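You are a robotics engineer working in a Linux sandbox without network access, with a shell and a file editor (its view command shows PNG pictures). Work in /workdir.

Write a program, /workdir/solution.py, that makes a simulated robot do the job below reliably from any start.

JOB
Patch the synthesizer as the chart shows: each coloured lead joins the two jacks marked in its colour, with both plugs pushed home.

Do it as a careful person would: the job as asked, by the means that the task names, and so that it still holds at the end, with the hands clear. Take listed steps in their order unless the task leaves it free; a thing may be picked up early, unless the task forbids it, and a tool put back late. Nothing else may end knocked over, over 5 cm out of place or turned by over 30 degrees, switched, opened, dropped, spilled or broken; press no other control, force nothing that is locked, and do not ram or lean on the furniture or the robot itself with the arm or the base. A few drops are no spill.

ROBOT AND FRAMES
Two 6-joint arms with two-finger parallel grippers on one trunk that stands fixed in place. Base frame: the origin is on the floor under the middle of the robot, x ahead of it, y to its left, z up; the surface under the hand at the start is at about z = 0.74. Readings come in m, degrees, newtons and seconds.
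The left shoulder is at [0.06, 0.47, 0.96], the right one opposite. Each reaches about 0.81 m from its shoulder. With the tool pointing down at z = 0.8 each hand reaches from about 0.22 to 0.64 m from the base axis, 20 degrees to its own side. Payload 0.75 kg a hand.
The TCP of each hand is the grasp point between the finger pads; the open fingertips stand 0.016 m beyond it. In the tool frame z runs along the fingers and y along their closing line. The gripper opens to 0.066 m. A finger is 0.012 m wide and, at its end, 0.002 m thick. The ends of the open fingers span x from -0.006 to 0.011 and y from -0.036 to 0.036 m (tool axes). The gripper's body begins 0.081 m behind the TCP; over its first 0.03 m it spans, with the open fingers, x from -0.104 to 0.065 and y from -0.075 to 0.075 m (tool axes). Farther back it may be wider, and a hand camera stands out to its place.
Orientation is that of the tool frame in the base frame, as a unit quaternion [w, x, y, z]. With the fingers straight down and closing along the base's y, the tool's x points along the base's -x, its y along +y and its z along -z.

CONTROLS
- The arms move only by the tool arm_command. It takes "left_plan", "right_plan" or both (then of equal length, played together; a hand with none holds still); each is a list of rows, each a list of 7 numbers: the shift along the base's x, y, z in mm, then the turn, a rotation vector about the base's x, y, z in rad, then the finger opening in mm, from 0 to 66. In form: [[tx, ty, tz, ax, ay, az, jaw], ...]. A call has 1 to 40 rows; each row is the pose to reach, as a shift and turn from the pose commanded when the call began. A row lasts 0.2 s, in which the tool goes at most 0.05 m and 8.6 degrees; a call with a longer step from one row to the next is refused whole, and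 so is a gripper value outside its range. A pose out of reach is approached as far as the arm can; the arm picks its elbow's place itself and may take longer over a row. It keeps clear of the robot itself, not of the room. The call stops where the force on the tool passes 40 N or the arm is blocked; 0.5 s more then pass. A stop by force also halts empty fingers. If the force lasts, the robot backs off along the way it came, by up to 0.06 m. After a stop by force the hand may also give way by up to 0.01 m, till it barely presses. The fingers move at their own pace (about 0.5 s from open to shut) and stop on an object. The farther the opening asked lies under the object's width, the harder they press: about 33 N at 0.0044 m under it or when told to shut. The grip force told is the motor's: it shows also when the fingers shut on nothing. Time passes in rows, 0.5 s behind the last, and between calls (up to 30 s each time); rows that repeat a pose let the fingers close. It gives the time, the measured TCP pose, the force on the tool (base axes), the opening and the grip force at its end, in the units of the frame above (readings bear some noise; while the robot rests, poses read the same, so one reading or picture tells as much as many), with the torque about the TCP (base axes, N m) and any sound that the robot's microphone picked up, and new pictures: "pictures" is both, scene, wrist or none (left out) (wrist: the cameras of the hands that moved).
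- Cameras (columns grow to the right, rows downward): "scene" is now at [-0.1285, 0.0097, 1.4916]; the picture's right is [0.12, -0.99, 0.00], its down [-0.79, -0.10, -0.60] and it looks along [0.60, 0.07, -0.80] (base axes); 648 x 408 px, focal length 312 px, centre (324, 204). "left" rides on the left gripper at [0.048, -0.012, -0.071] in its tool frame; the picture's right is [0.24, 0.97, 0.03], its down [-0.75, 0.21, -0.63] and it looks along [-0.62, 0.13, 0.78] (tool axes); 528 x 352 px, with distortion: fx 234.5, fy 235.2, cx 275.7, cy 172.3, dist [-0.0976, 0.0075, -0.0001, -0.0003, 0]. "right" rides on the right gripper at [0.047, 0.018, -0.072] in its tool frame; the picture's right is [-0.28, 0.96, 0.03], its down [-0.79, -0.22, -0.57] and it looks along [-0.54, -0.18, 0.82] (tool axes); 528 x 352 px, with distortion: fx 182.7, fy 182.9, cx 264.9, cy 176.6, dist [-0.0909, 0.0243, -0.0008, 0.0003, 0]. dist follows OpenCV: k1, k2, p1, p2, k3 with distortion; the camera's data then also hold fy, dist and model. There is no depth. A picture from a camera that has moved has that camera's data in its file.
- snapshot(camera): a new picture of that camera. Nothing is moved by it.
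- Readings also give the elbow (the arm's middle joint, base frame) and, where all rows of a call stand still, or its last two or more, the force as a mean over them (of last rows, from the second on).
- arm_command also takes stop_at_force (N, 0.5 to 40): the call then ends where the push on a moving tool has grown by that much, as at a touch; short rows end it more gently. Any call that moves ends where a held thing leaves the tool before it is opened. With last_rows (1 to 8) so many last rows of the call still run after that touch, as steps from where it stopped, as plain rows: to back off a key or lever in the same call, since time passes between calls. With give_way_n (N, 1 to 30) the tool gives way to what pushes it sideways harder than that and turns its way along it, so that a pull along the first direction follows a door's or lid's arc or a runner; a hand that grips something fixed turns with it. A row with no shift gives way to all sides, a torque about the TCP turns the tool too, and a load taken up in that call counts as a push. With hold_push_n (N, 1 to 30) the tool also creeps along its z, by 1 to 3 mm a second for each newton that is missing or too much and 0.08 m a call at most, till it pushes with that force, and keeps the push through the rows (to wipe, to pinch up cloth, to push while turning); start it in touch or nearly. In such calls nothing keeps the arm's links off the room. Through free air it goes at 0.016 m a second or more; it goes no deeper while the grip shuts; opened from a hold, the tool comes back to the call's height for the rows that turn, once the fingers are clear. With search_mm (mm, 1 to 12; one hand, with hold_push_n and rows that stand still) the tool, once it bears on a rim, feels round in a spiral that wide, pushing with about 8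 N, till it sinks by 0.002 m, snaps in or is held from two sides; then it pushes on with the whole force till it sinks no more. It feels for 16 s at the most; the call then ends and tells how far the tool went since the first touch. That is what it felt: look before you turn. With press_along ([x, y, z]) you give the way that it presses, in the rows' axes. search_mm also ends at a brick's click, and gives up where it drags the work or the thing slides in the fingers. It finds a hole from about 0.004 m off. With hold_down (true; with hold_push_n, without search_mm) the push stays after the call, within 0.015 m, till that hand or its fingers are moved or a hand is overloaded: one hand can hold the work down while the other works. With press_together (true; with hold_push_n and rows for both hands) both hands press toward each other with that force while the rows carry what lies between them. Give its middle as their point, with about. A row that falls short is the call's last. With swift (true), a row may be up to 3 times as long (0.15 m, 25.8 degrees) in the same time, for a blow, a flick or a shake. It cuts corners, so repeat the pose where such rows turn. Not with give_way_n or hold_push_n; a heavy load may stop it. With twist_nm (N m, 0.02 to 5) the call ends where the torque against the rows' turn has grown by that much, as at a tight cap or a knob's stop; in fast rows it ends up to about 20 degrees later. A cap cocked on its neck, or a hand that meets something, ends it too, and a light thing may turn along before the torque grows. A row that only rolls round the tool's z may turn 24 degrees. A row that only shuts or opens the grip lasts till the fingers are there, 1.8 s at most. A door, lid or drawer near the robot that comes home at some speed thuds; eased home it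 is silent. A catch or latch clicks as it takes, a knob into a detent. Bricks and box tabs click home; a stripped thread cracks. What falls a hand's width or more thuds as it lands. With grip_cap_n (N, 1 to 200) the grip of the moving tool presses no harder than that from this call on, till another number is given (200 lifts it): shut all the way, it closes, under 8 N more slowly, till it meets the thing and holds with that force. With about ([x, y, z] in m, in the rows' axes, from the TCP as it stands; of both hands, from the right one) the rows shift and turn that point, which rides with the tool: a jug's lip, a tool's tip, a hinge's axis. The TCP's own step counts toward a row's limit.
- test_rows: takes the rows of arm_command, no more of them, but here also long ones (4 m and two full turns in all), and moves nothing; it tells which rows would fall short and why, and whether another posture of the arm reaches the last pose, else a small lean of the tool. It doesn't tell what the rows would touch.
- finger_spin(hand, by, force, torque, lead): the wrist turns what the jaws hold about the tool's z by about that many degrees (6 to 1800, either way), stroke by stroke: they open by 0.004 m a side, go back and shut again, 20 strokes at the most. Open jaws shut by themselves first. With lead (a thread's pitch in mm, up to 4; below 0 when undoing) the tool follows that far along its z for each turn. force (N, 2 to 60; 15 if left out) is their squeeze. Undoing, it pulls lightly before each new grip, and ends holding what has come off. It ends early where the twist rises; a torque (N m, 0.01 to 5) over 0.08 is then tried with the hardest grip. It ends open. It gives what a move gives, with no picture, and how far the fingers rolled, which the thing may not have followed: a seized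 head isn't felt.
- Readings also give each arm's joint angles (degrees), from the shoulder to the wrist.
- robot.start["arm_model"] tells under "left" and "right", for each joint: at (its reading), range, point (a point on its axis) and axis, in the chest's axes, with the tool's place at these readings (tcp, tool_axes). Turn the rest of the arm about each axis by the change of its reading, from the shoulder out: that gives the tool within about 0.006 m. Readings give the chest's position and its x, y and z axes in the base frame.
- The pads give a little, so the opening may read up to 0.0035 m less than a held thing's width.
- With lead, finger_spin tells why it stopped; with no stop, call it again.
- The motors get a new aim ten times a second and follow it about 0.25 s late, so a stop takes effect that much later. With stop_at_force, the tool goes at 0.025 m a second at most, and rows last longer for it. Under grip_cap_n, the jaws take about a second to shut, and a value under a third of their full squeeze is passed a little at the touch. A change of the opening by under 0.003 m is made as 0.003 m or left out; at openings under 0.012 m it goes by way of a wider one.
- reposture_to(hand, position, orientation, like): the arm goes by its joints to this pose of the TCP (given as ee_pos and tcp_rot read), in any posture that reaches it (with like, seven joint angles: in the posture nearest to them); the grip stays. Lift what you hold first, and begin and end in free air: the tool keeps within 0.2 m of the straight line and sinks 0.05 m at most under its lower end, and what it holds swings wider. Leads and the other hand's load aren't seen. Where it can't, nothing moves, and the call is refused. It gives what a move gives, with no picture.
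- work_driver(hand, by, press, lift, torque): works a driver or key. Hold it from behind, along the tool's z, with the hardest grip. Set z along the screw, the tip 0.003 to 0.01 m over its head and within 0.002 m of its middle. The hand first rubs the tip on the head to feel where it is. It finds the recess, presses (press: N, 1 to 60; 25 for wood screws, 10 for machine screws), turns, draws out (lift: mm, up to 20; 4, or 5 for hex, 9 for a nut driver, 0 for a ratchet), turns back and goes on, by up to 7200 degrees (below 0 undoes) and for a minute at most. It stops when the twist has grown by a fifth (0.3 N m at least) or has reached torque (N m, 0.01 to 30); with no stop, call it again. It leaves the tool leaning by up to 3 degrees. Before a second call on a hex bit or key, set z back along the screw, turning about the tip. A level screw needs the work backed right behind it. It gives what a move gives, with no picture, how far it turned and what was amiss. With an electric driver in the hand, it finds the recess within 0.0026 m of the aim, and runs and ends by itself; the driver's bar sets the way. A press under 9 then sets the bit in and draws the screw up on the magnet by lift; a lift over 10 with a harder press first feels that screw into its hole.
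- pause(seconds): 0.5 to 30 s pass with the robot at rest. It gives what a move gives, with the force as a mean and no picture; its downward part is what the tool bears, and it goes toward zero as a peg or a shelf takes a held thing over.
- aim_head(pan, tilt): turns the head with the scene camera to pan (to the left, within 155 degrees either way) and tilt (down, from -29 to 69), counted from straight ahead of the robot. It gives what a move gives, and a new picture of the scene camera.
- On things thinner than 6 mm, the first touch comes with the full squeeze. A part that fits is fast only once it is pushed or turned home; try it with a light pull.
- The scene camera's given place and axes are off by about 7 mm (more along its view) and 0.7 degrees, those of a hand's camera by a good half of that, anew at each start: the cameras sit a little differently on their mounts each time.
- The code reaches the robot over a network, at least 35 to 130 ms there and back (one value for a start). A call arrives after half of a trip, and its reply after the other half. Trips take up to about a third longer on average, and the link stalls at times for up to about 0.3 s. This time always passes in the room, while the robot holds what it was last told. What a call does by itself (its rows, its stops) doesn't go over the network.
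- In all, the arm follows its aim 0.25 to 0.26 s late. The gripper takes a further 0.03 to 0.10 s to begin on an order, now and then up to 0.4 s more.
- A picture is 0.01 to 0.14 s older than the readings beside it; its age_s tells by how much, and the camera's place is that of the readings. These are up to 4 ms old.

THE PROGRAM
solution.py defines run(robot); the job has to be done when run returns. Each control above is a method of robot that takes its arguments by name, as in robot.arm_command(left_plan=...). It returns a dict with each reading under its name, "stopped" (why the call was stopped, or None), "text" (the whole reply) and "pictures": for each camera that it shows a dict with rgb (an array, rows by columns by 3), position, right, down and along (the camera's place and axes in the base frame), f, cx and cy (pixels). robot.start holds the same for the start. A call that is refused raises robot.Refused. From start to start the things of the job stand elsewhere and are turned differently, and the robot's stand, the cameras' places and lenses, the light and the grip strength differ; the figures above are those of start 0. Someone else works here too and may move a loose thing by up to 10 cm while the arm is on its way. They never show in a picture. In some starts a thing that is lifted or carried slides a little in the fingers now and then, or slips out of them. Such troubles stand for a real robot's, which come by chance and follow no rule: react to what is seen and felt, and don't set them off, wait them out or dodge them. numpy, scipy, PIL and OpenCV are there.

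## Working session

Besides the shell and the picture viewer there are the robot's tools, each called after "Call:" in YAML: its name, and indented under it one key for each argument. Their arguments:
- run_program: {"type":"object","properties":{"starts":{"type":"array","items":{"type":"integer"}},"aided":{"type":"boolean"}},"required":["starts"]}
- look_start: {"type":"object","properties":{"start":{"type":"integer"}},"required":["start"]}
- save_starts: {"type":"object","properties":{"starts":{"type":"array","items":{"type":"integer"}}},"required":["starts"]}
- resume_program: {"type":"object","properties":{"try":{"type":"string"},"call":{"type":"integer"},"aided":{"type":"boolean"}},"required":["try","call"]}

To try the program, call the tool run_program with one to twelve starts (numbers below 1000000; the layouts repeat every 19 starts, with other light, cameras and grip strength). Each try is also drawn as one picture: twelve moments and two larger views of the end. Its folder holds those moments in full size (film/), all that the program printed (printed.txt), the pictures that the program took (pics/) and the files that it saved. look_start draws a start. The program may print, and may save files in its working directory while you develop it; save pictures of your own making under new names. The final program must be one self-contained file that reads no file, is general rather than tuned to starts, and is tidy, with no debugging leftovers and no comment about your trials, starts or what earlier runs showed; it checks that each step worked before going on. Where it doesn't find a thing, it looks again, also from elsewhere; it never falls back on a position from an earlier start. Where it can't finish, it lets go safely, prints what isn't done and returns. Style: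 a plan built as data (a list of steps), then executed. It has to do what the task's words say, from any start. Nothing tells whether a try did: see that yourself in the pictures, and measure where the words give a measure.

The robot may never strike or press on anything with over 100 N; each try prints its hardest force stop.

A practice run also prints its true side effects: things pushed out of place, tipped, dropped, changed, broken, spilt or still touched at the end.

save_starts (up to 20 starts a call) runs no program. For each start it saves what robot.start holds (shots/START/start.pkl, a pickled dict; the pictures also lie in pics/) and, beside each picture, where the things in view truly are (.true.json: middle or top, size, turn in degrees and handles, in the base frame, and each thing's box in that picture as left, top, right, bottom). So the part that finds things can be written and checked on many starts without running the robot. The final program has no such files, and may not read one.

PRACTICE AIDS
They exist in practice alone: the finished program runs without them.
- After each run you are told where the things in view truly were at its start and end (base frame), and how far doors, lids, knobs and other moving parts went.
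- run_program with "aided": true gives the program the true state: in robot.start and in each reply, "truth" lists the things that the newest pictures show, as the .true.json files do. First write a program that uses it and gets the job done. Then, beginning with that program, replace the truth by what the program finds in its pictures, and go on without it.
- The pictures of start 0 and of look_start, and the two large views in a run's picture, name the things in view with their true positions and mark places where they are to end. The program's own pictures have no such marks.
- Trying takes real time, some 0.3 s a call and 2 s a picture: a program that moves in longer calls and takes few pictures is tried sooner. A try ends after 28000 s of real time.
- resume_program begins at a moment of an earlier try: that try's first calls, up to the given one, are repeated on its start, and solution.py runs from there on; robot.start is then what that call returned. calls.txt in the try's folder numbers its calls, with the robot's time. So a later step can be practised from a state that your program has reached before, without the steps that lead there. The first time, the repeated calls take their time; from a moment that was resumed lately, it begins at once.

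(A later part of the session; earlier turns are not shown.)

```bash
cd /workdir && wc -l src/*.py && cat src/plan.py src/room.py
```

```text
   185 src/arm.py
   113 src/calib.py
    61 src/cam.py
    72 src/chart.py
    57 src/colour.py
   193 src/hand.py
   196 src/kin.py
   144 src/panel.py
   231 src/pick.py
   118 src/plan.py
   178 src/plug.py
   242 src/room.py
   227 src/seat.py
  2017 total


# ---------------------------------------------------------------------------------------------- the plan

Step = namedtuple("Step", "colour jacks side")    # join these jacks with this lead, its loop lying toward `side`


def loop_points(jacks):
    """Where on the panel the cable between two jacks comes down, and its heading: across them, toward the knobs."""
    first, second = JACKS[list(jacks)]
    along = unit(second - first) * np.sign(second[1] - first[1] + 1e-6)
    across = np.cross(along, UP)
    angles = np.linspace(0.6, np.pi - 0.6, 30)[:, None]
    return (first + second) / 2 + along * np.cos(angles) * length(second - first) / 2 + across * np.sin(angles) * 0.11, bearing(across)


def make_plan(pairs):
    """The steps, in the order in which the cables lie least across jacks that are still to be used."""
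    def cover(earlier, later):
        gaps = length(loop_points(pairs[earlier])[0][:, None] - JACKS[list(pairs[later])]).min(axis=0)
        return np.sum(np.exp(-gaps / 0.02))

    covers = {(a, b): cover(a, b) for a in pairs for b in pairs}
    orders = {frozenset(): (0.0, [])}
    for _ in pairs:
        longer = {}
        for done, (cost, order) in orders.items():
            for colour in pairs.keys() - done:
                option = cost + sum(covers[earlier, colour] for earlier in order), order + [colour]
                longer[done | {colour}] = min(option, longer.get(done | {colour}, option))
        orders = longer
    return [Step(colour, pairs[colour], float(loop_points(pairs[colour])[1])) for colour in orders[frozenset(pairs)][1]]


def assign(rig, step):
    """The arm that does a step's plugging, and its jacks in their order, each with the side that the cable is to fall to."""
    room, side = rig.room, bearing(rig.room.panel[:3, 0]) + step.side

    def tasks(arm):
        jacks = sorted(step.jacks, key=lambda jack: dot(room.jacks[jack], heading(side - arm.side * np.pi / 2)))
        return list(zip(jacks, (0.3 * side - 0.7 * arm.side, 0.8 * side - 0.1 * arm.side)))

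    worker = min(rig.arms, key=lambda arm: sum(plan_seating(rig, arm, *task)[1] for task in tasks(arm)))
    return worker, tasks(worker)


def advance(rig, step, worker, tasks, failures):
    """The next action that a step needs, going by what the hands hold, and its arguments."""
    helper, tasks = rig.other(worker), [(jack, side) for jack, side in tasks if jack not in rig.room.seated]
    if worker.hold is READY and len(tasks) == 2 and not helper.hold and failures[catch_other_end] < 4:
        return catch_other_end, worker, step.colour
    if worker.hold is READY:
        return plug_in, worker, step.colour, *tasks[0]
    if worker.hold and helper.hold:
        return let_go, worker, WIDE
    if helper.hold:
        return hand_over, helper, step.colour, READY, plan_seating(rig, worker, *tasks[0])[0][1]
    if worker.hold:
        return hand_over, worker, step.colour, BY_PIN, PIN_SLANT
    return pick_up, step.colour, worker


def attempt(action, *arguments):
    """Do an action, and tell whether it worked."""
    try:
        action(*arguments)
    except Trouble as trouble:
        print("Trouble:", trouble)
        return False
    return True


def recover(rig):
    """After a trouble: note what the hands still hold, and take them back into free air."""
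    for arm in rig.arms:
        if arm.hold and not arm.grips(arm.hold):
            attempt(let_go, rig, arm, 25)
        if arm.tool[2, 3] < rig.room.panel[2, 3] + 0.1 or not arm.aim_known:
            attempt(withdraw, rig, arm, 2)
        attempt(rig.fix_aim, arm)


def empty_hands(rig):
    if all(arm.hold for arm in rig.arms):
        attempt(let_go, rig, min(rig.arms, key=lambda arm: arm.tool[2, 3]), WIDE)
    for arm in rig.arms:
        if arm.hold and not attempt(put_down, rig, arm):
            attempt(let_go, rig, arm, WIDE)
            recover(rig)


def carry_out(rig, step):
    """Work on a step until both its plugs are in, or too much has gone wrong."""
    rig.room.lead, failures, (worker, tasks) = step.colour, Counter(), assign(rig, step)
    while sum(failures.values()) < 12 and failures[pick_up] < 4 and not all(jack in rig.room.seated for jack in step.jacks):
        action, *arguments = advance(rig, step, worker, tasks, failures)
        if not (attempt(action, rig, *arguments) and attempt(rig.check_holds)):
            failures[action] += 1
            recover(rig)
            if action is hand_over and failures[action] % 3 == 0:
                empty_hands(rig)
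    empty_hands(rig)


def run(robot):
    rig, plan = Rig(robot), []
    try:
        survey_room(rig)
        plan = make_plan(study_chart(rig))
    except Trouble as trouble:
        print("Not done: no lead is patched, as", trouble)
    for step in plan + plan:    # the second round takes up what the first had to leave
        carry_out(rig, step)
    if plan and not attempt(travel, rig, {arm: parked(arm) for arm in rig.arms}):
        recover(rig)
    for step in plan:
        if any(jack not in rig.room.seated or jack in rig.room.loose for jack in step.jacks):
            print("Not done: the %s lead is not home in both its jacks" % step.colour)


# ---------------------------------------------------------------------------------------------- keeping clear

def finger_balls():
    """Balls that fill a shut finger: x, y, z, radius."""
    balls = []
    for back in (0.001, 0.005, 0.011, 0.019, 0.03, 0.044, 0.06):
        radius = 0.001 + 0.125 * back
        for x in np.linspace(-0.002 - 0.535 * back + radius, 0.008 + 0.293 * back - radius, 3):
            balls.append((x, 0.25 * back, 0.016 - back, radius))
    return np.array(balls)


FINGER = finger_balls()
ROUGH_FINGER = np.array([(3, 2, 8, 8), (0, 7, -12, 16), (-4, 14, -45, 28)]) / 1000
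HAND = np.array([(49, 0, -72, 22), (30, 0, -95, 20), (-45, 0, -108, 24), (-82, 0, -107, 29), (0, 0, -135, 35),
                 (0, 0, -170, 32)] + [(0, y, -100, 27) for y in (-54, -18, 18, 54)]) / 1000
CROSSBAR = -0.115 * UP
PLUG_BALLS = np.array([(0, 0, -19, 6.6), (0, 0, -6, 6.6), (0, 0, 11, 3), (0, 0, 25, 3)]) / 1000
PLATFORM_EDGE, PLATFORM_TOP, WALLS = 0.20, 0.835, 0.66
CABLE_BEND, ARCH_HEIGHT = 0.022, 0.065


def arm_balls(arm, q, jaw, rough):
    """Centres, radii and wished clearances of balls that fill an arm from the elbow on; if rough, with its plug."""
    elbow, wrist, tool = arm.kin.chain(q)
    finger, hand = (ROUGH_FINGER if rough else FINGER) + [0, jaw / 2000, 0, 0], HAND.copy()
    hand[:2, 1] = arm.mount[1, 3]
    local = np.vstack([finger, finger * [1, -1, 1, 1], hand])
    if rough and arm.hold:
        local = np.vstack([local, np.column_stack([apply(arm.held, PLUG_BALLS[:, :3]), PLUG_BALLS[:, 3]])])
    forearm = wrist[:, None] + np.linspace(0, 0.8, 5)[:, None] * (elbow - wrist)[:, None]
    wished = np.clip(0.0025 - 0.11 * local[:, 2], 0.001, 0.015)
    return np.hstack([apply(tool, local[:, :3]), forearm]), np.r_[local[:, 3], [0.038] * 5], np.r_[wished, [0.015] * 5]


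def hanging(plug, size):
    """Points along a lead that hangs from a plug; the last two are the other plug's front face and tip."""
    tail = -plug[..., :3, 2]
    along = np.r_[0.02, 0.045, 0.07, 0.1, 0.14, 0.18, 0.22, 0.26, CABLE_LENGTH + np.cumsum([0, TAIL_LENGTH, PIN_LENGTH]) * size]
    first = np.arccos(np.clip(-tail[..., 2:], -1, 1))
    angle = 4 * np.arctan(np.tan(first / 4) * np.exp(-along / CABLE_BEND))
    out = 2 * CABLE_BEND * (np.sin(first / 2) - np.sin(angle / 2))
    drop = along - 2 * CABLE_BEND * (np.cos(angle / 2) - np.cos(first / 2))
    return (apply(plug, -UP * TAIL_LENGTH * size)[..., None, :]
            + out[..., None] * unit(tail * LEVEL)[..., None, :] - drop[..., None] * UP)


def slack(plug, mate, size):
    """How much cable is to spare between the two plugs of a lead."""
    chord = apply(mate, -UP * TAIL_LENGTH * size) - apply(plug, -UP * TAIL_LENGTH * size)
    bends = sum(1 - np.sqrt(0.501 - 0.5 * dot(unit(chord), axis)) for axis in (plug[..., :3, 2], -mate[..., :3, 2]))
    return CABLE_LENGTH - length(chord) - 2 * CABLE_BEND * bends


def spanning(plug, mate, size):
    """Points between which the cable runs from one held plug to the other: taut, and sagging."""
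    share = np.linspace(0.1, 0.9, 7)[:, None]
    first, last = (apply(end, -UP * (TAIL_LENGTH * size + CABLE_BEND))[..., None, :] for end in (plug, mate))
    taut = first + share * (last - first)
    return np.hstack([taut, taut - UP * share * (1 - share) * np.sqrt(np.maximum(slack(plug, mate, size), 0))[:, None, None]])


def least_share(points, radii, wished, others, other_radii, other_wished):
    """The least clearance between two sets of balls, as a share of the wished one."""
    squares = dot(points, points)[..., None] + dot(others, others)[:, None] - 2 * points @ others.swapaxes(1, 2)
    return ((np.sqrt(np.abs(squares)) - np.add.outer(radii, other_radii)) / np.add.outer(wished, other_wished)).min(axis=(1, 2))


def nearness(share):
    """The cost of a clearance that is this share of the wished one."""
    return 4 * np.clip(1 - share, 0, 1) ** 2 + 25 * np.log1p(np.maximum(0.3 - share, 0))


class Room:
    """The synthesizer with the plugs in it, the chart and the table."""

    def __init__(self, panel, size):
        self.panel, self.size = panel, size
        self.chart, self.chart_size = None, 1.0
        self.lead = None          # the colour at hand
        self.seated = {}          # jack: colour
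        self.loose = set()        # jacks whose plugs did not snap home
        self.tries = Counter()    # jack: failed tries

    @property
    def anchor(self):
        """The jack that holds one end of the lead at hand, while its other end is still out."""
        jacks = [jack for jack, colour in self.seated.items() if colour == self.lead]
        return jacks[0] if len(jacks) == 1 else None

    @property
    def table(self):
        return self.panel[2, 3] - CASE_HEIGHT * self.size

    @property
    def jacks(self):
        return apply(self.panel, JACKS * self.size)

    def home(self, jack, forward=0.0):
        """The pose of a plug that is pushed home."""
        return pose(leaning(forward, 0), self.jacks[jack])

    def from_plugs(self, points):
        """Level distance from points to the nearest seated plug."""
        if not self.seated:
            return np.ones(points.shape[:-1])
        places, points = self.jacks[list(self.seated), :2], points[..., :2]
        return np.sqrt(np.abs(dot(points, points) + (dot(places, places) - 2 * points @ places.T).min(axis=-1)))

    def chart_gap(self, points):
        return box_gap(apply(inverse(self.chart), points) / self.chart_size, [0, -CHART_SIDE, -0.1], [CHART_HEIGHT, CHART_SIDE, 0])

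    def gap(self, points):
        """Distance from points to the nearest hard thing but the table."""
        local = apply(inverse(self.panel), points) / self.size
        case = box_gap(local, [CASE_FRONT, -CASE_SIDE, -1], [CASE_BACK, CASE_SIDE, 0])
        knobs = box_gap(local, KNOBS[-1] - [0.01, 0.01, 1], KNOBS[0] + [0.01, 0.01, 0.02])
        plugs = box_gap(np.stack([self.from_plugs(points) / self.size, local[..., 2]], -1), -1, [BODY_RADIUS, 0.03])
        chart, platform = self.chart_gap(points), box_gap(points[..., ::2], -1, [PLATFORM_EDGE, PLATFORM_TOP])
        return np.min([self.size * np.min([case, knobs, plugs], axis=0), chart, platform, WALLS - np.abs(points[..., 1])], axis=0)

    def arch_gap(self, points):
        """Distance from points to the space that the cables of the seated plugs may fill."""
        return np.maximum(self.from_plugs(points) - 0.04, points[..., 2] - self.panel[2, 3] - ARCH_HEIGHT * self.size)

    def shows_table(self, eye, points, panel_too):
        """Which points on the table are not hidden from an eye by the chart (or the synthesizer)."""
        def crossing(plane, size):
            start, ends = apply(inverse(plane), eye), apply(inverse(plane), points)
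            return (start + (ends - start) * start[2] / (start[2] - ends[..., 2:]))[..., :2] / size

        clear = box_gap(crossing(self.chart, self.chart_size), [0, -CHART_SIDE], [CHART_HEIGHT, CHART_SIDE]) > 0.003
        case = box_gap(crossing(self.panel, self.size), [CASE_FRONT - 0.03, -CASE_SIDE], [CASE_BACK, CASE_SIDE]) < 0
        return clear & ~(case & panel_too)


def arm_crowding(room, arm, q, jaw, wary=0.0):
    """How near rows of joint angles bring an arm to its limits and to things; `wary` (m) wishes more room."""
    points, radii, wished = arm_balls(arm, q, jaw, wary)
    gaps = np.minimum(room.gap(points), points[..., 2] - room.table) - radii
    bulk = slice(0 if wary else 2 * len(FINGER), None)
    return (arm.kin.strain(q) + nearness((gaps / (wished + wary)).min(axis=1))
            + excess((radii[bulk] - room.arch_gap(points[:, bulk])).max(axis=1), -wary / 2, 0.025))


def crowding(rig, postures, jaws=None, wary=0.0, fixed=None):
    """The same for postures {arm: joint angles}, with the lead and with the other arm, which stays (or is at `fixed`)."""
    room, cost, shapes, tools = rig.room, 0.0, {}, {}
    for arm in rig.arms:
        q = np.atleast_2d(postures.get(arm, arm.q if fixed is None else fixed))
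        jaw = (jaws or {}).get(arm, max(arm.jaw, arm.opening * 1000))
        points, radii, wished = arm_balls(arm, q, jaw, wary)
        shapes[arm], tools[arm] = (points, radii, wished + 0.001 + wary / 2), arm.kin.forward(q)
        if arm in postures:
            cost = cost + arm_crowding(room, arm, q, jaw, wary)
    if np.min(length(shapes[rig.arms[0]][0][:, 0] - shapes[rig.arms[1]][0][:, 0])) < 0.45:
        cost = cost + nearness(least_share(*shapes[rig.arms[0]], *shapes[rig.arms[1]]))
    plugs = {arm: tools[arm] @ arm.held for arm in rig.arms if arm.hold}
    ends = list(plugs.values()) + ([] if room.anchor is None else [room.home(room.anchor)])
    if len(ends) > 1:
        cable = spanning(*ends[:2], room.size)
        snag = sum(excess(-length(cable - apply(tools[arm], arm.mount[:3, 3])[:, None]).min(axis=1), -0.075, 0.015) for arm in rig.arms)
        return cost + snag + excess(-slack(*ends[:2], room.size), -0.025, 0.02)
    for arm, plug in plugs.items():
        lead = hanging(plug, room.size)
        lead[..., 2] = np.maximum(lead[..., 2], room.table)
        gaps, cable = np.minimum(room.gap(lead), room.arch_gap(lead)).min(axis=1), lead[:, :None if wary else -3]
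        cost = cost + (arm in postures) * np.log1p(excess(-gaps, -0.02 - wary / 2, 0.012))
        cost = cost + 0.3 * nearness(least_share(cable, [CABLE_RADIUS], [0.008], *shapes[rig.other(arm)]))
    return cost


def travel(rig, goals, speed=0.2):
    """Take arms to joint angles {arm: angles} together, on a curve that keeps clear of things."""
    arms, share = list(goals), np.linspace(0, 1, 19)[1:, None]
    bows = np.hstack([3 * share * (1 - share) ** 2, 3 * share ** 2 * (1 - share)])

    def curves(values):
        bulges = values.reshape(-1, len(arms), 2, 6)
        return {arm: arm.q + share * (goals[arm] - arm.q) + bows @ bulges[:, i] for i, arm in enumerate(arms)}

    def along(values, wary=0.02):
        return crowding(rig, {arm: q.reshape(-1, 6) for arm, q in curves(values).items()}, wary=wary).reshape(len(values), -1)

    values = np.zeros(12 * len(arms))
    costs = along(values[None])[0]
    if np.any(costs > 1 + np.maximum(costs[0] * (1 - 4 * share[:, 0] ** 2), costs[-1] * (1 - 4 * (1 - share[:, 0]) ** 2))):
        values = minimise(lambda v: along(v).mean(axis=1) + 0.25 * dot(v, v), values, [0.3] * len(values), 150, 7)[0]
        if along(values[None], 0.0).max() > 20 + crowding(rig, {arm: arm.q for arm in arms})[0]:
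            raise Trouble("there is no clear way for the %s arm" % arms[0].hand)
    rig.move({arm: q[0] for arm, q in curves(values[None]).items()}, speed)
    rig.check_holds()


def nearby(rig, arm, tool, play):
    """Joint angles for a tool pose, or for one about `play` (m) from it that is easier to reach."""
    spread = np.repeat([12 * play, play], 3)

    def cost(v):
        q = arm.kin.solve(nudged(tool, v))
        return arm_crowding(rig.room, arm, q, arm.jaw) + 4 * length(v / spread) ** 2 + length(q - arm.q) ** 2

    return arm.kin.solve(nudged(tool, minimise(cost, np.zeros(6), spread, 200, 6)[0]))


def shed_cable(rig, arm):
    """Tip a hand about the place where a cable pulls on it, so that the cable slides off."""
    tool = arm.tool
    force, moment = (np.array(rig.reply[arm.hand + name]) @ tool[:3, :3] for name in ("_force", "_moment"))
    outward = unit(np.cross(UP, moment - np.cross(CROSSBAR, force)))
    hook = apply(tool, CROSSBAR + 0.06 * outward)

    def postures(v):
        return arm.kin.solve(pose(turn(v[..., :3]), hook + v[..., 3:] - UP * 0.01) @ shifted(tool, -hook))

    def cost(v):
        return (crowding(rig, {arm: postures(v)}, wary=0.01) + arm.kin.strain(postures(v / 2)) + (length(v[:, 3:]) / 0.01) ** 2
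                + 40 * (1 + (turn(v[:, :3]) @ tool[:3, :3] @ outward)[:, 2]) ** 2 + length(postures(v) - arm.q) ** 2)

    values = minimise(cost, np.zeros(6), [0.5, 0.5, 0.2, 0.01, 0.01, 0.01])[0]
    rig.move({arm: postures(np.outer([0, 0.25, 0.5, 0.75, 1], values))}, 0.08, free=False)


def withdraw(rig, arm, steps):
    """Raise a hand step by step, feeling whether a cable has hooked on it."""
    free = 0
    for _ in range(4 * steps):
        goal = nearby(rig, arm, shifted(arm.tool, 0.028 * unit(UP - arm.tool[:3, 2] * LEVEL * 0.8)), 0.003)
        rig.move({arm: [goal]}, 0.08, free=False)
        free += 1
        if (arm.kin.forward(goal) - arm.tool)[2, 3] > 0.008 and rig.reply[arm.hand + "_force"][2] < -6:
            shed_cable(rig, arm)
            free = 0
        elif free == steps:
            return
    raise Trouble("a cable holds the %s hand back" % arm.hand)


def parked(arm):
    return arm.kin.solve(pose(leaning(-0.2 * arm.side, 0.35), [0.37, 0.42 * arm.side, 1.12]))
```

```bash
cd /workdir && cat src/arm.py src/hand.py
```

```text
# ---------------------------------------------------------------------------------------------- the arms

STIFFNESS = np.array([45.0, 215.0, 220.0, 55.0, 88.0, 15.0])     # N m per rad that a joint lags its aim
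STICTION = np.radians([0.31, 0.53, 0.39, 0.09, 0.07, 0.27])       # lag at which a joint begins to move
SAG = np.array([0.0, 0.64, 0.62, 0.73, 0.78, 0.0])               # share of the arm's weight that makes it sag
WIDE = 66.0


class Arm:
    """One arm: where it truly is, what it holds, and the aims that bring its soft, sticky joints to a place."""

    def __init__(self, hand, start):
        self.hand, self.side = hand, 1 if hand == "left" else -1
        self.kin = Kinematics(start["arm_model"][hand], pose(np.array(start["chest axes"]).T, start["chest position"]))
        self.offset, self.way, self.lag_error = np.zeros(6), np.zeros(6), np.zeros((2, 6))
        self.jaw, self.tint = WIDE, Tint()
        self.hold, self.held = None, None    # the kind of hold on a plug, and that plug's pose in the tool's frame
        self.picture = start["pictures"][hand]
        self.update(start)
        self.told_mount = self.mount = inverse(self.kin.forward(self.reading)) @ View(self.picture).told
        self.guess_aim()

    def update(self, reply):
        joints = self.kin.read(reply[self.hand + "_joint angles"])
        tool = self.kin.forward(joints)
        axes, pivots = self.kin.axes(joints)
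        slope = np.cross(axes, tool[:3, 3] - pivots).T
        self.reading = joints + np.linalg.pinv(slope, 0.05) @ (reply[self.hand + "_ee_pos"] - tool[:3, 3])
        self.opening = reply[self.hand + "_opening"]

    def guess_aim(self):
        self.aim, self.aim_known = self.kin.forward(self.reading), False

    @property
    def q(self):
        return self.reading + self.offset

    @property
    def tool(self):
        return self.kin.forward(self.q)

    @property
    def view(self):
        return View(self.picture, self.tool @ self.mount)

    def grips(self, hold):
        """Whether the shut fingers stand as far apart as they do in this hold."""
        return -0.0048 < self.opening - hold.width < 0.0025

    def lag(self, q, way):
        """How far the aim has to lie beyond q for joints that arrive there going this way (-1, 0, 1)."""
        learnt = (self.lag_error[0] * (1 - way) + self.lag_error[1] * (1 + way)) / 2
        return -SAG * self.kin.weight(q) / STIFFNESS + way * STICTION + learnt

    def straight(self, *tools):
        """Joint angles along straight lines through tool poses."""
        path = [self.q]
        for tool in tools:
            first = self.kin.forward(path[-1])
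            change = np.r_[rotvec(tool[:3, :3] @ first[:3, :3].T), tool[:3, 3] - first[:3, 3]]
            count = 1 + int(max(length(change[:3]) / 0.1, length(change[3:]) / 0.015))
            path.extend(self.kin.solve(nudged(first, np.outer(np.arange(1, count + 1) / count, change))))
        if self.kin.leeway(np.array(path[1:])).min() < -0.1 or np.abs(np.diff(path, axis=0)).max() > 1.0:
            raise Trouble("the %s arm cannot go straight there" % self.hand)
        return path[1:]

    def aims(self, path, loads):
        """The poses to command for joint angles and added joint torques."""
        aims, last = [], self.q
        for q, load in zip(path, loads):
            moving = np.abs(q - last) > 0.0012
            self.way = np.where(moving, np.sign(q - last), self.way if aims else 0.0)
            last = np.where(moving, q, last)
            aims.append(self.kin.forward(q - self.offset + self.lag(q, self.way) + load / STIFFNESS))
        return aims

    def row(self, aim):
        return np.r_[(aim[:3, 3] - self.aim[:3, 3]) * 1000, rotvec(aim[:3, :3] @ self.aim[:3, :3].T), self.jaw].tolist()

    def learn_lag(self, goal):
        """After a free move, take up what the joints that moved fell short by."""
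        short = goal - self.q
        for joint in np.nonzero((self.way != 0) & (np.abs(short) < 0.025))[0]:
            self.lag_error[int(self.way[joint] > 0), joint] += 0.08 * short[joint]
        self.lag_error = np.clip(self.lag_error, -0.015, 0.015)


class Rig:
    """Both arms and the head, with what is known of the room."""

    def __init__(self, robot):
        self.robot, self.reply = robot, robot.start
        self.arms = [Arm(hand, robot.start) for hand in ("left", "right")]
        self.head_picture, self.head_error, self.head_tint = robot.start["pictures"]["scene"], pose(), Tint()
        self.room, self.snapped = None, False

    def call(self, control, **arguments):
        try:
            self.reply = getattr(self.robot, control)(**arguments)
        except self.robot.Refused as refusal:
            raise Trouble("%s was refused: %s" % (control, refusal))
        for arm in self.arms:
            arm.update(self.reply)
        self.snapped |= "snap" in str(self.reply.get("heard"))
        return self.reply

    def check_holds(self):
        for arm in self.arms:
            if arm.hold and not arm.grips(arm.hold):
                raise Trouble("the %s hand has lost its plug" % arm.hand)

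    def other(self, arm):
        return self.arms[arm is self.arms[0]]

    @property
    def scene(self):
        view = View(self.head_picture)
        return view.at(view.told @ self.head_error)

    def look_round(self):
        self.head_picture = self.robot.snapshot(camera="scene")["pictures"]["scene"]
        return self.scene

    def look(self, arm):
        arm.picture = self.robot.snapshot(camera=arm.hand)["pictures"][arm.hand]
        return arm.view

    def shot(self, arm, colour, part=WHOLE, favour=KNOWN):
        return Shot(self.look(arm), arm.tint, colour, self.room.size, part, favour)

    def fix_aim(self, arm):
        """In free air: give the arm an aim in absolute terms, so that it is known exactly."""
        if not arm.aim_known:
            aim = arm.kin.forward(arm.reading + arm.lag(arm.q, np.zeros(6)))
            self.call("reposture_to", hand=arm.hand, position=aim[:3, 3].tolist(),
                      orientation=np.roll(Rotation.from_matrix(aim[:3, :3]).as_quat(), 1).tolist(),
                      like=list(self.reply[arm.hand + "_joint angles"]))
            arm.aim, arm.aim_known = aim, True

    def command(self, aims):
        """Send one aim a row to each of the given arms."""
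        plans = {arm.hand + "_plan": [arm.row(aim) for aim in aims[arm]] for arm in aims}
        steps = np.diff(list(plans.values()), axis=1, prepend=0)
        reply = self.call("arm_command", swift=bool(np.any((length(steps[..., :3]) > 48) | (length(steps[..., 3:6]) > 0.145))), **plans)
        for arm in aims:
            arm.aim = aims[arm][-1]
            if reply["stopped"]:
                arm.guess_aim()
        if reply["stopped"]:
            raise Trouble("a move was stopped: %s" % reply["stopped"])

    def play(self, paths, loads=0.0):
        """Take arms through one set of joint angles a row."""
        count = max(len(path) for path in paths.values())
        for first in range(0, count, 40):
            part = slice(first, first + 40)
            self.command({arm: arm.aims(path[part], np.broadcast_to(loads, (count, 6))[part]) for arm, path in paths.items()})

    def move(self, paths, speed=0.2, free=True):
        """Take arms along equally many joint waypoints, easing in and out; `speed` is the top speed in m/s."""
        corners = np.array([np.vstack([arm.q, path]) for arm, path in paths.items()]).swapaxes(0, 1)
        dense = np.vstack([corners[:1]] + [np.linspace(a, b, 2 + int(np.abs(b - a).max() / 0.1))[1:]
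                                           for a, b in zip(corners, corners[1:])]).swapaxes(0, 1)
        steps = np.diff([arm.kin.forward(joints) for arm, joints in zip(paths, dense)], axis=1)
        spin = min(0.55, 0.15 + 4 * speed)
        clock = np.r_[0, np.cumsum(1e-6 + np.max([length(steps[..., :3, 3]) / speed,
                                                  length(length(steps[..., :3, :3])) / np.sqrt(2) / spin,
                                                  np.abs(np.diff(dense, axis=1)).max(axis=2) / (1.3 * spin)], axis=(0, 1)))]
        count = int(np.ceil(clock[-1] / 0.2)) + 2
        pace = np.minimum(1, np.minimum(np.arange(1, count + 1) / 2, np.arange(count, 0, -1) / 3 - 0.2))
        times = np.cumsum(pace) / pace.sum() * clock[-1]
        self.play({arm: np.column_stack([np.interp(times, clock, joint) for joint in joints.T])
                   for arm, joints in zip(paths, dense)})
        for arm, path in paths.items():
            if free and arm.aim_known:
                arm.learn_lag(path[-1])

    def go(self, arm, *tools, speed=0.06, free=True):
        self.move({arm: arm.straight(*tools)}, speed, free)

    def grip(self, arm, jaw):
        arm.jaw = float(jaw)
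        self.command({arm: [arm.aim]})


# ---------------------------------------------------------------------------------------------- from hand to hand

PIN_SLANT = 1.25
PIVOT = -0.008 * UP    # the point about which a plug turns between the fingertips
BLOOM = 1.02           # so much larger a plug looks between the dark fingers


def upright(values):
    """Plug poses from place, lean about x and y, and the heading of the hand that holds it."""
    return pose(turn(values[..., 3:6] * LEVEL) @ leaning(values[..., 5], 0), values[..., :3])


def rolled(plug, angle):
    return plug @ pose(about(Z, -angle))


def dangling(arm, place):
    """A plug that hangs straight down, for an arm that comes to it from its shoulder."""
    return pose(leaning(bearing(place - arm.kin.shoulder), 0), place)


def holding(arm, plug):
    """Joint angles that bring the held plug to a pose."""
    return arm.kin.solve(plug @ inverse(arm.held))


def droop(room, plug):
    """How plainly the cable leaves a plug away from the hand on its x side, from -1 to 1."""
    pull = -UP if room.anchor is None else unit(unit((room.jacks[room.anchor] - plug[..., :3, 3]) * LEVEL) * 0.5 - UP)
    return -dot(pull, plug[..., :3, 0])


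def ill_hung(room, ends):
    """The cost of a lead's end hanging other than just clear of the panel, or where it might fall off the table."""
    local = apply(inverse(room.panel), ends)
    return excess(-local[:, 0], 0.04, 0.04) + excess(-ends[:, 0], -0.38, 0.04) + ((local[:, 2] - 0.12) / 0.02) ** 2


def see_plug(rig, arm, colour, shots, guess, spread, slack, part=WHOLE):
    """Add a new shot to the earlier ones, and fit the plug to them all."""
    shots.insert(0, rig.shot(arm, colour, part))
    plug, scores = find_plug(shots, guess, spread, slack)
    if scores[0] < 0.35:
        raise Trouble("the %s hand does not see the %s plug" % (arm.hand, colour))
    return plug


def take(rig, arm, hold, slant, plug):
    rig.go(arm, grasp(plug, hold, slant, 0.015), grasp(plug, hold, slant), speed=0.04)
    close_on(rig, arm, hold, plug, plug[:3, 0])


def plan_meeting(rig, giver, hold, slant):
    """Where a hand takes a plug over: the plug's pose as the giver holds it, as the taker will, and the slant."""
    room, taker = rig.room, rig.other(giver)
    freedom = 0.02 if hold is READY else 0.25

    def cost(v):
        given = upright(v)
        taken = rolled(given, v[:, 6] - v[:, 5])
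        postures = {giver: holding(giver, given), taker: taker.kin.solve(grasp(taken, hold, v[:, 7]))}
        before = {giver: postures[giver], taker: taker.kin.solve(grasp(taken, hold, v[:, 7], 0.06))}
        total = (crowding(rig, postures, {giver: 1000 * giver.hold.width + 10, taker: hold.jaw}) + taker.kin.strain(before[taker])
                 + giver.kin.strain(holding(giver, given @ pose(position=[0.04, 0, 0]))) + ((v[:, 7] - slant) / freedom) ** 2
                 + excess(-droop(room, given), -0.1, 0.1) + excess(-droop(room, taken), -0.15, 0.1) * (hold is READY)
                 + excess(np.cos(v[:, 6] - v[:, 5]), -0.3, 0.15) + excess(-np.cos(v[:, 6] - v[:, 5]), 0.8, 0.2) * (hold is READY)
                 + dot(v[:, 3:5], v[:, 3:5]) * (hold is READY))
        if room.anchor is not None:
            return total + excess(slack(given, room.home(room.anchor), room.size), 0.06, 0.03)
        return total + ill_hung(room, hanging(given, room.size)[:, -2])

    place = meeting_place(room, taker.side)
    leans = [(0, 0.2)] if hold is READY else [(0, 0.3), (0, 1.2), (0.8 * giver.side, 0.5)]
    values = feasible(cost, [[*place, *lean, -giver.side * a, giver.side * (2.1 - a), slant] for lean in leans for a in (0.6, 1.4)],
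                      [0.05, 0.06, 0.03, 0.2, 0.2, 0.4, 0.4, freedom], 800, 14)
    return upright(values), rolled(upright(values), values[6] - values[5]), values[7]


def see_held(rig, arm, colour, doubt=0.002):
    """Where a hand sees its own plug in the fingers, which is unsure by `doubt` along the plug, and how far it has slid."""
    shot = Shot(rig.look(arm).at(arm.mount), arm.tint, colour, rig.room.size * BLOOM, BODY_ONLY, KNOWN)
    held, scores = find_plug([shot], centred(arm.held, arm.hold), [0.002, 0.015, 0.002, 0.001, doubt])
    if scores[0] < 0.25:
        return arm.held, np.inf
    sight, change = unit(held[:3, 3] - shot.view.eye), apply(held, PIVOT) - apply(arm.held, PIVOT)
    weights = held[:3, :3] * [1, 1, 0.002 / doubt]
    back = dot(sight @ weights, change @ weights) / (1.5 + length(sight @ weights) ** 2)
    return shifted(held, -sight * back), abs(np.cross(sight, change)[1])


def see_slant(rig, arm, colour, doubt):
    """A hand's own camera cannot tell how its plug slants, but the other hand's can."""
    guess = arm.tool @ arm.held
    plug, scores = find_plug([rig.shot(rig.other(arm), colour, FRONT_ONLY)], guess, [doubt, 0.003, 0.003, 0.003, 0.003])
    if scores[0] > 0.45:
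        arm.held = arm.held @ pose(about(Y, np.arcsin(dot(plug[:3, 2], guess[:3, 0]))), PIVOT) @ pose(position=-PIVOT)
    arm.held, slid = see_held(rig, arm, colour, 0.025 * doubt)
    station = apply(inverse(arm.held), UP * READY.depth)[2]
    if not ((slid < 1 or scores[0] > 0.45) and 0.1 < arm.held[0, 2] < 0.68 and abs(station - READY.station) < 0.007):
        arm.hold = BY_BODY


def meeting_place(room, side):
    return [0.4, 0.1 * side, 1.2] if room.anchor is None else room.jacks[room.anchor] + [-0.16, 0, 0.15]


def show_plug(rig, arm, colour):
    """Hold a plug that may have turned in the fingers before the other hand's camera."""
    helper = rig.other(arm)
    beside = pose(position=[-0.01, -0.04 * np.sign(helper.mount[1, 3]) * bool(helper.hold), 0])

    def postures(v):
        tool = grasp(rolled(upright(v), v[..., 6] - v[..., 5]), BY_PIN, v[..., 7], 0.055) @ beside
        return {arm: holding(arm, upright(v)), helper: helper.kin.solve(tool)}

    def cost(v):
        return (crowding(rig, postures(v), wary=0.01) + (np.cos(v[:, 6] - v[:, 5]) / 0.3 + 1) ** 2
                + ((v[:, 7] - PIN_SLANT) / 0.3) ** 2 + 5 * dot(v[:, 3:5], v[:, 3:5]))

    helper.jaw = 0.0 if helper.hold else WIDE
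    travel(rig, postures(feasible(cost, [*meeting_place(rig.room, 0), 0, 0, -arm.side, arm.side, PIN_SLANT],
                                  [0.05, 0.06, 0.03, 0.2, 0.2, 0.4, 0.4, 0.2], 600, 12)), 0.15)
    see_slant(rig, arm, colour, 0.25)


def hand_over(rig, giver, colour, hold, slant):
    """Pass the plug that one hand holds to the other hand."""
    taker = rig.other(giver)
    given, taken, slant = plan_meeting(rig, giver, hold, slant)
    taker.jaw, shots, offering = hold.jaw + 16, [], holding(giver, given)
    travel(rig, {giver: offering, taker: side_view(rig, taker, taken, hold, slant, 0.06, offering)}, 0.15)
    rig.call("pause", seconds=0.5)
    plug = see_plug(rig, taker, colour, shots, taken, [0.2, 0.2, 0.007, 0.007, 0.007], 0.0005, WHOLE if hold is READY else ENDS_ONLY)
    taker.jaw = hold.jaw
    rig.go(taker, grasp(plug, hold, slant, 0.05), grasp(plug, hold, slant, 0.025))
    take(rig, taker, hold, slant, see_plug(rig, taker, colour, shots, plug, [0.1, 0.1, 0.004, 0.004, 0.004], 0.0005))
    let_go(rig, giver, 1000 * giver.hold.width + 10)
    rig.go(giver, shifted(giver.tool, given[:3, 0] * 0.025))
    giver.jaw = WIDE if hold is READY else giver.jaw
    rig.go(giver, shifted(giver.tool, given[:3, 0] * 0.015))
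    if hold is READY:
        see_slant(rig, taker, colour, 0.08)


def plan_catch(rig, arm, plug):
    """How an arm best takes a dangling plug by its pin: the plug's pose rolled to suit, and the slant."""
    def cost(v):
        near, far = (arm.kin.solve(grasp(rolled(plug, v[:, 0]), BY_PIN, v[:, 1], short)) for short in (0, 0.05))
        return (crowding(rig, {arm: near}, {arm: BY_PIN.jaw}) + arm.kin.strain(far) + ((v[:, 1] - PIN_SLANT) / 0.2) ** 2
                + 0.3 * length(far - arm.q) + (wrap(v[:, 0] + aside) / 0.4) ** 2)

    aside = bearing(-plug[:3, 0]) - bearing(plug[:3, 3] - arm.kin.shoulder)
    roll, slant = feasible(cost, [0, PIN_SLANT], [0.6, 0.15], 200, 5)
    return rolled(plug, roll), slant


def side_view(rig, arm, plug, hold, slant, short, fixed=None):
    """Joint angles from which an arm sees a plug from another side than it will take it from."""
    rolls = np.array([-0.6, -0.45, -0.3, 0.3, 0.45, 0.6])
    postures = arm.kin.solve(grasp(rolled(plug, rolls), hold, slant, short))
    return postures[np.argmin(crowding(rig, {arm: postures}, wary=0.01, fixed=fixed) - 4 * np.abs(rolls))]


def watch_swing(rig, arm, colour, plug):
    """A dangling plug's pose amid its swing, and how far it swings toward the hand and away."""
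    seen, phases = [], []
    for _ in range(4):
        phases.append(rig.call("pause", seconds=0.65)["time"] * np.sqrt(9.81 / CABLE_LENGTH))
        seen.append(see_plug(rig, arm, colour, [], plug, [0.04, 0.06, 0.008, 0.008, 0.002], 0.001))
    terms = np.vstack([vector(1, np.cos(phases), np.sin(phases)), 0.1 * np.eye(3)[1:]])
    waves = np.linalg.lstsq(terms, np.vstack([apply(inverse(plug), np.array(seen)[:, :3, 3]), np.zeros((2, 3))]))[0]
    return pose(frame(np.mean(seen, axis=0)[:3, 2], plug[:3, 0]), apply(plug, waves[0])), length(waves[1:, 0])


def catch_other_end(rig, worker, colour):
    """While the working hand holds one plug up, the other hand takes the dangling one by its pin."""
    helper, shots = rig.other(worker), []
    plug, slant = plan_catch(rig, helper, dangling(helper, hanging(worker.tool @ worker.held, rig.room.size)[-2]))
    helper.jaw = WIDE
    travel(rig, {helper: side_view(rig, helper, shifted(plug, UP * 0.07), BY_PIN, 0.9, 0.08)})
    plug = see_plug(rig, helper, colour, shots, plug, [0.15, 0.15, 0.025, 0.025, 0.015], 0.004)
    for short in (0.05, 0.025):
        plug, slant = plan_catch(rig, helper, plug)
        travel(rig, {helper: helper.kin.solve(grasp(plug, BY_PIN, slant, short))}, 0.1)
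        plug = see_plug(rig, helper, colour, shots, plug, [0.15, 0.15, 0.008, 0.008, 0.006], 0.004)
    for _ in range(6):
        plug, swing = watch_swing(rig, helper, colour, plug)
        if swing < 0.004:
            break
    helper.jaw = BY_PIN.jaw
    take(rig, helper, BY_PIN, slant, shifted(plug, plug[:3, 0] * 0.0015))
```

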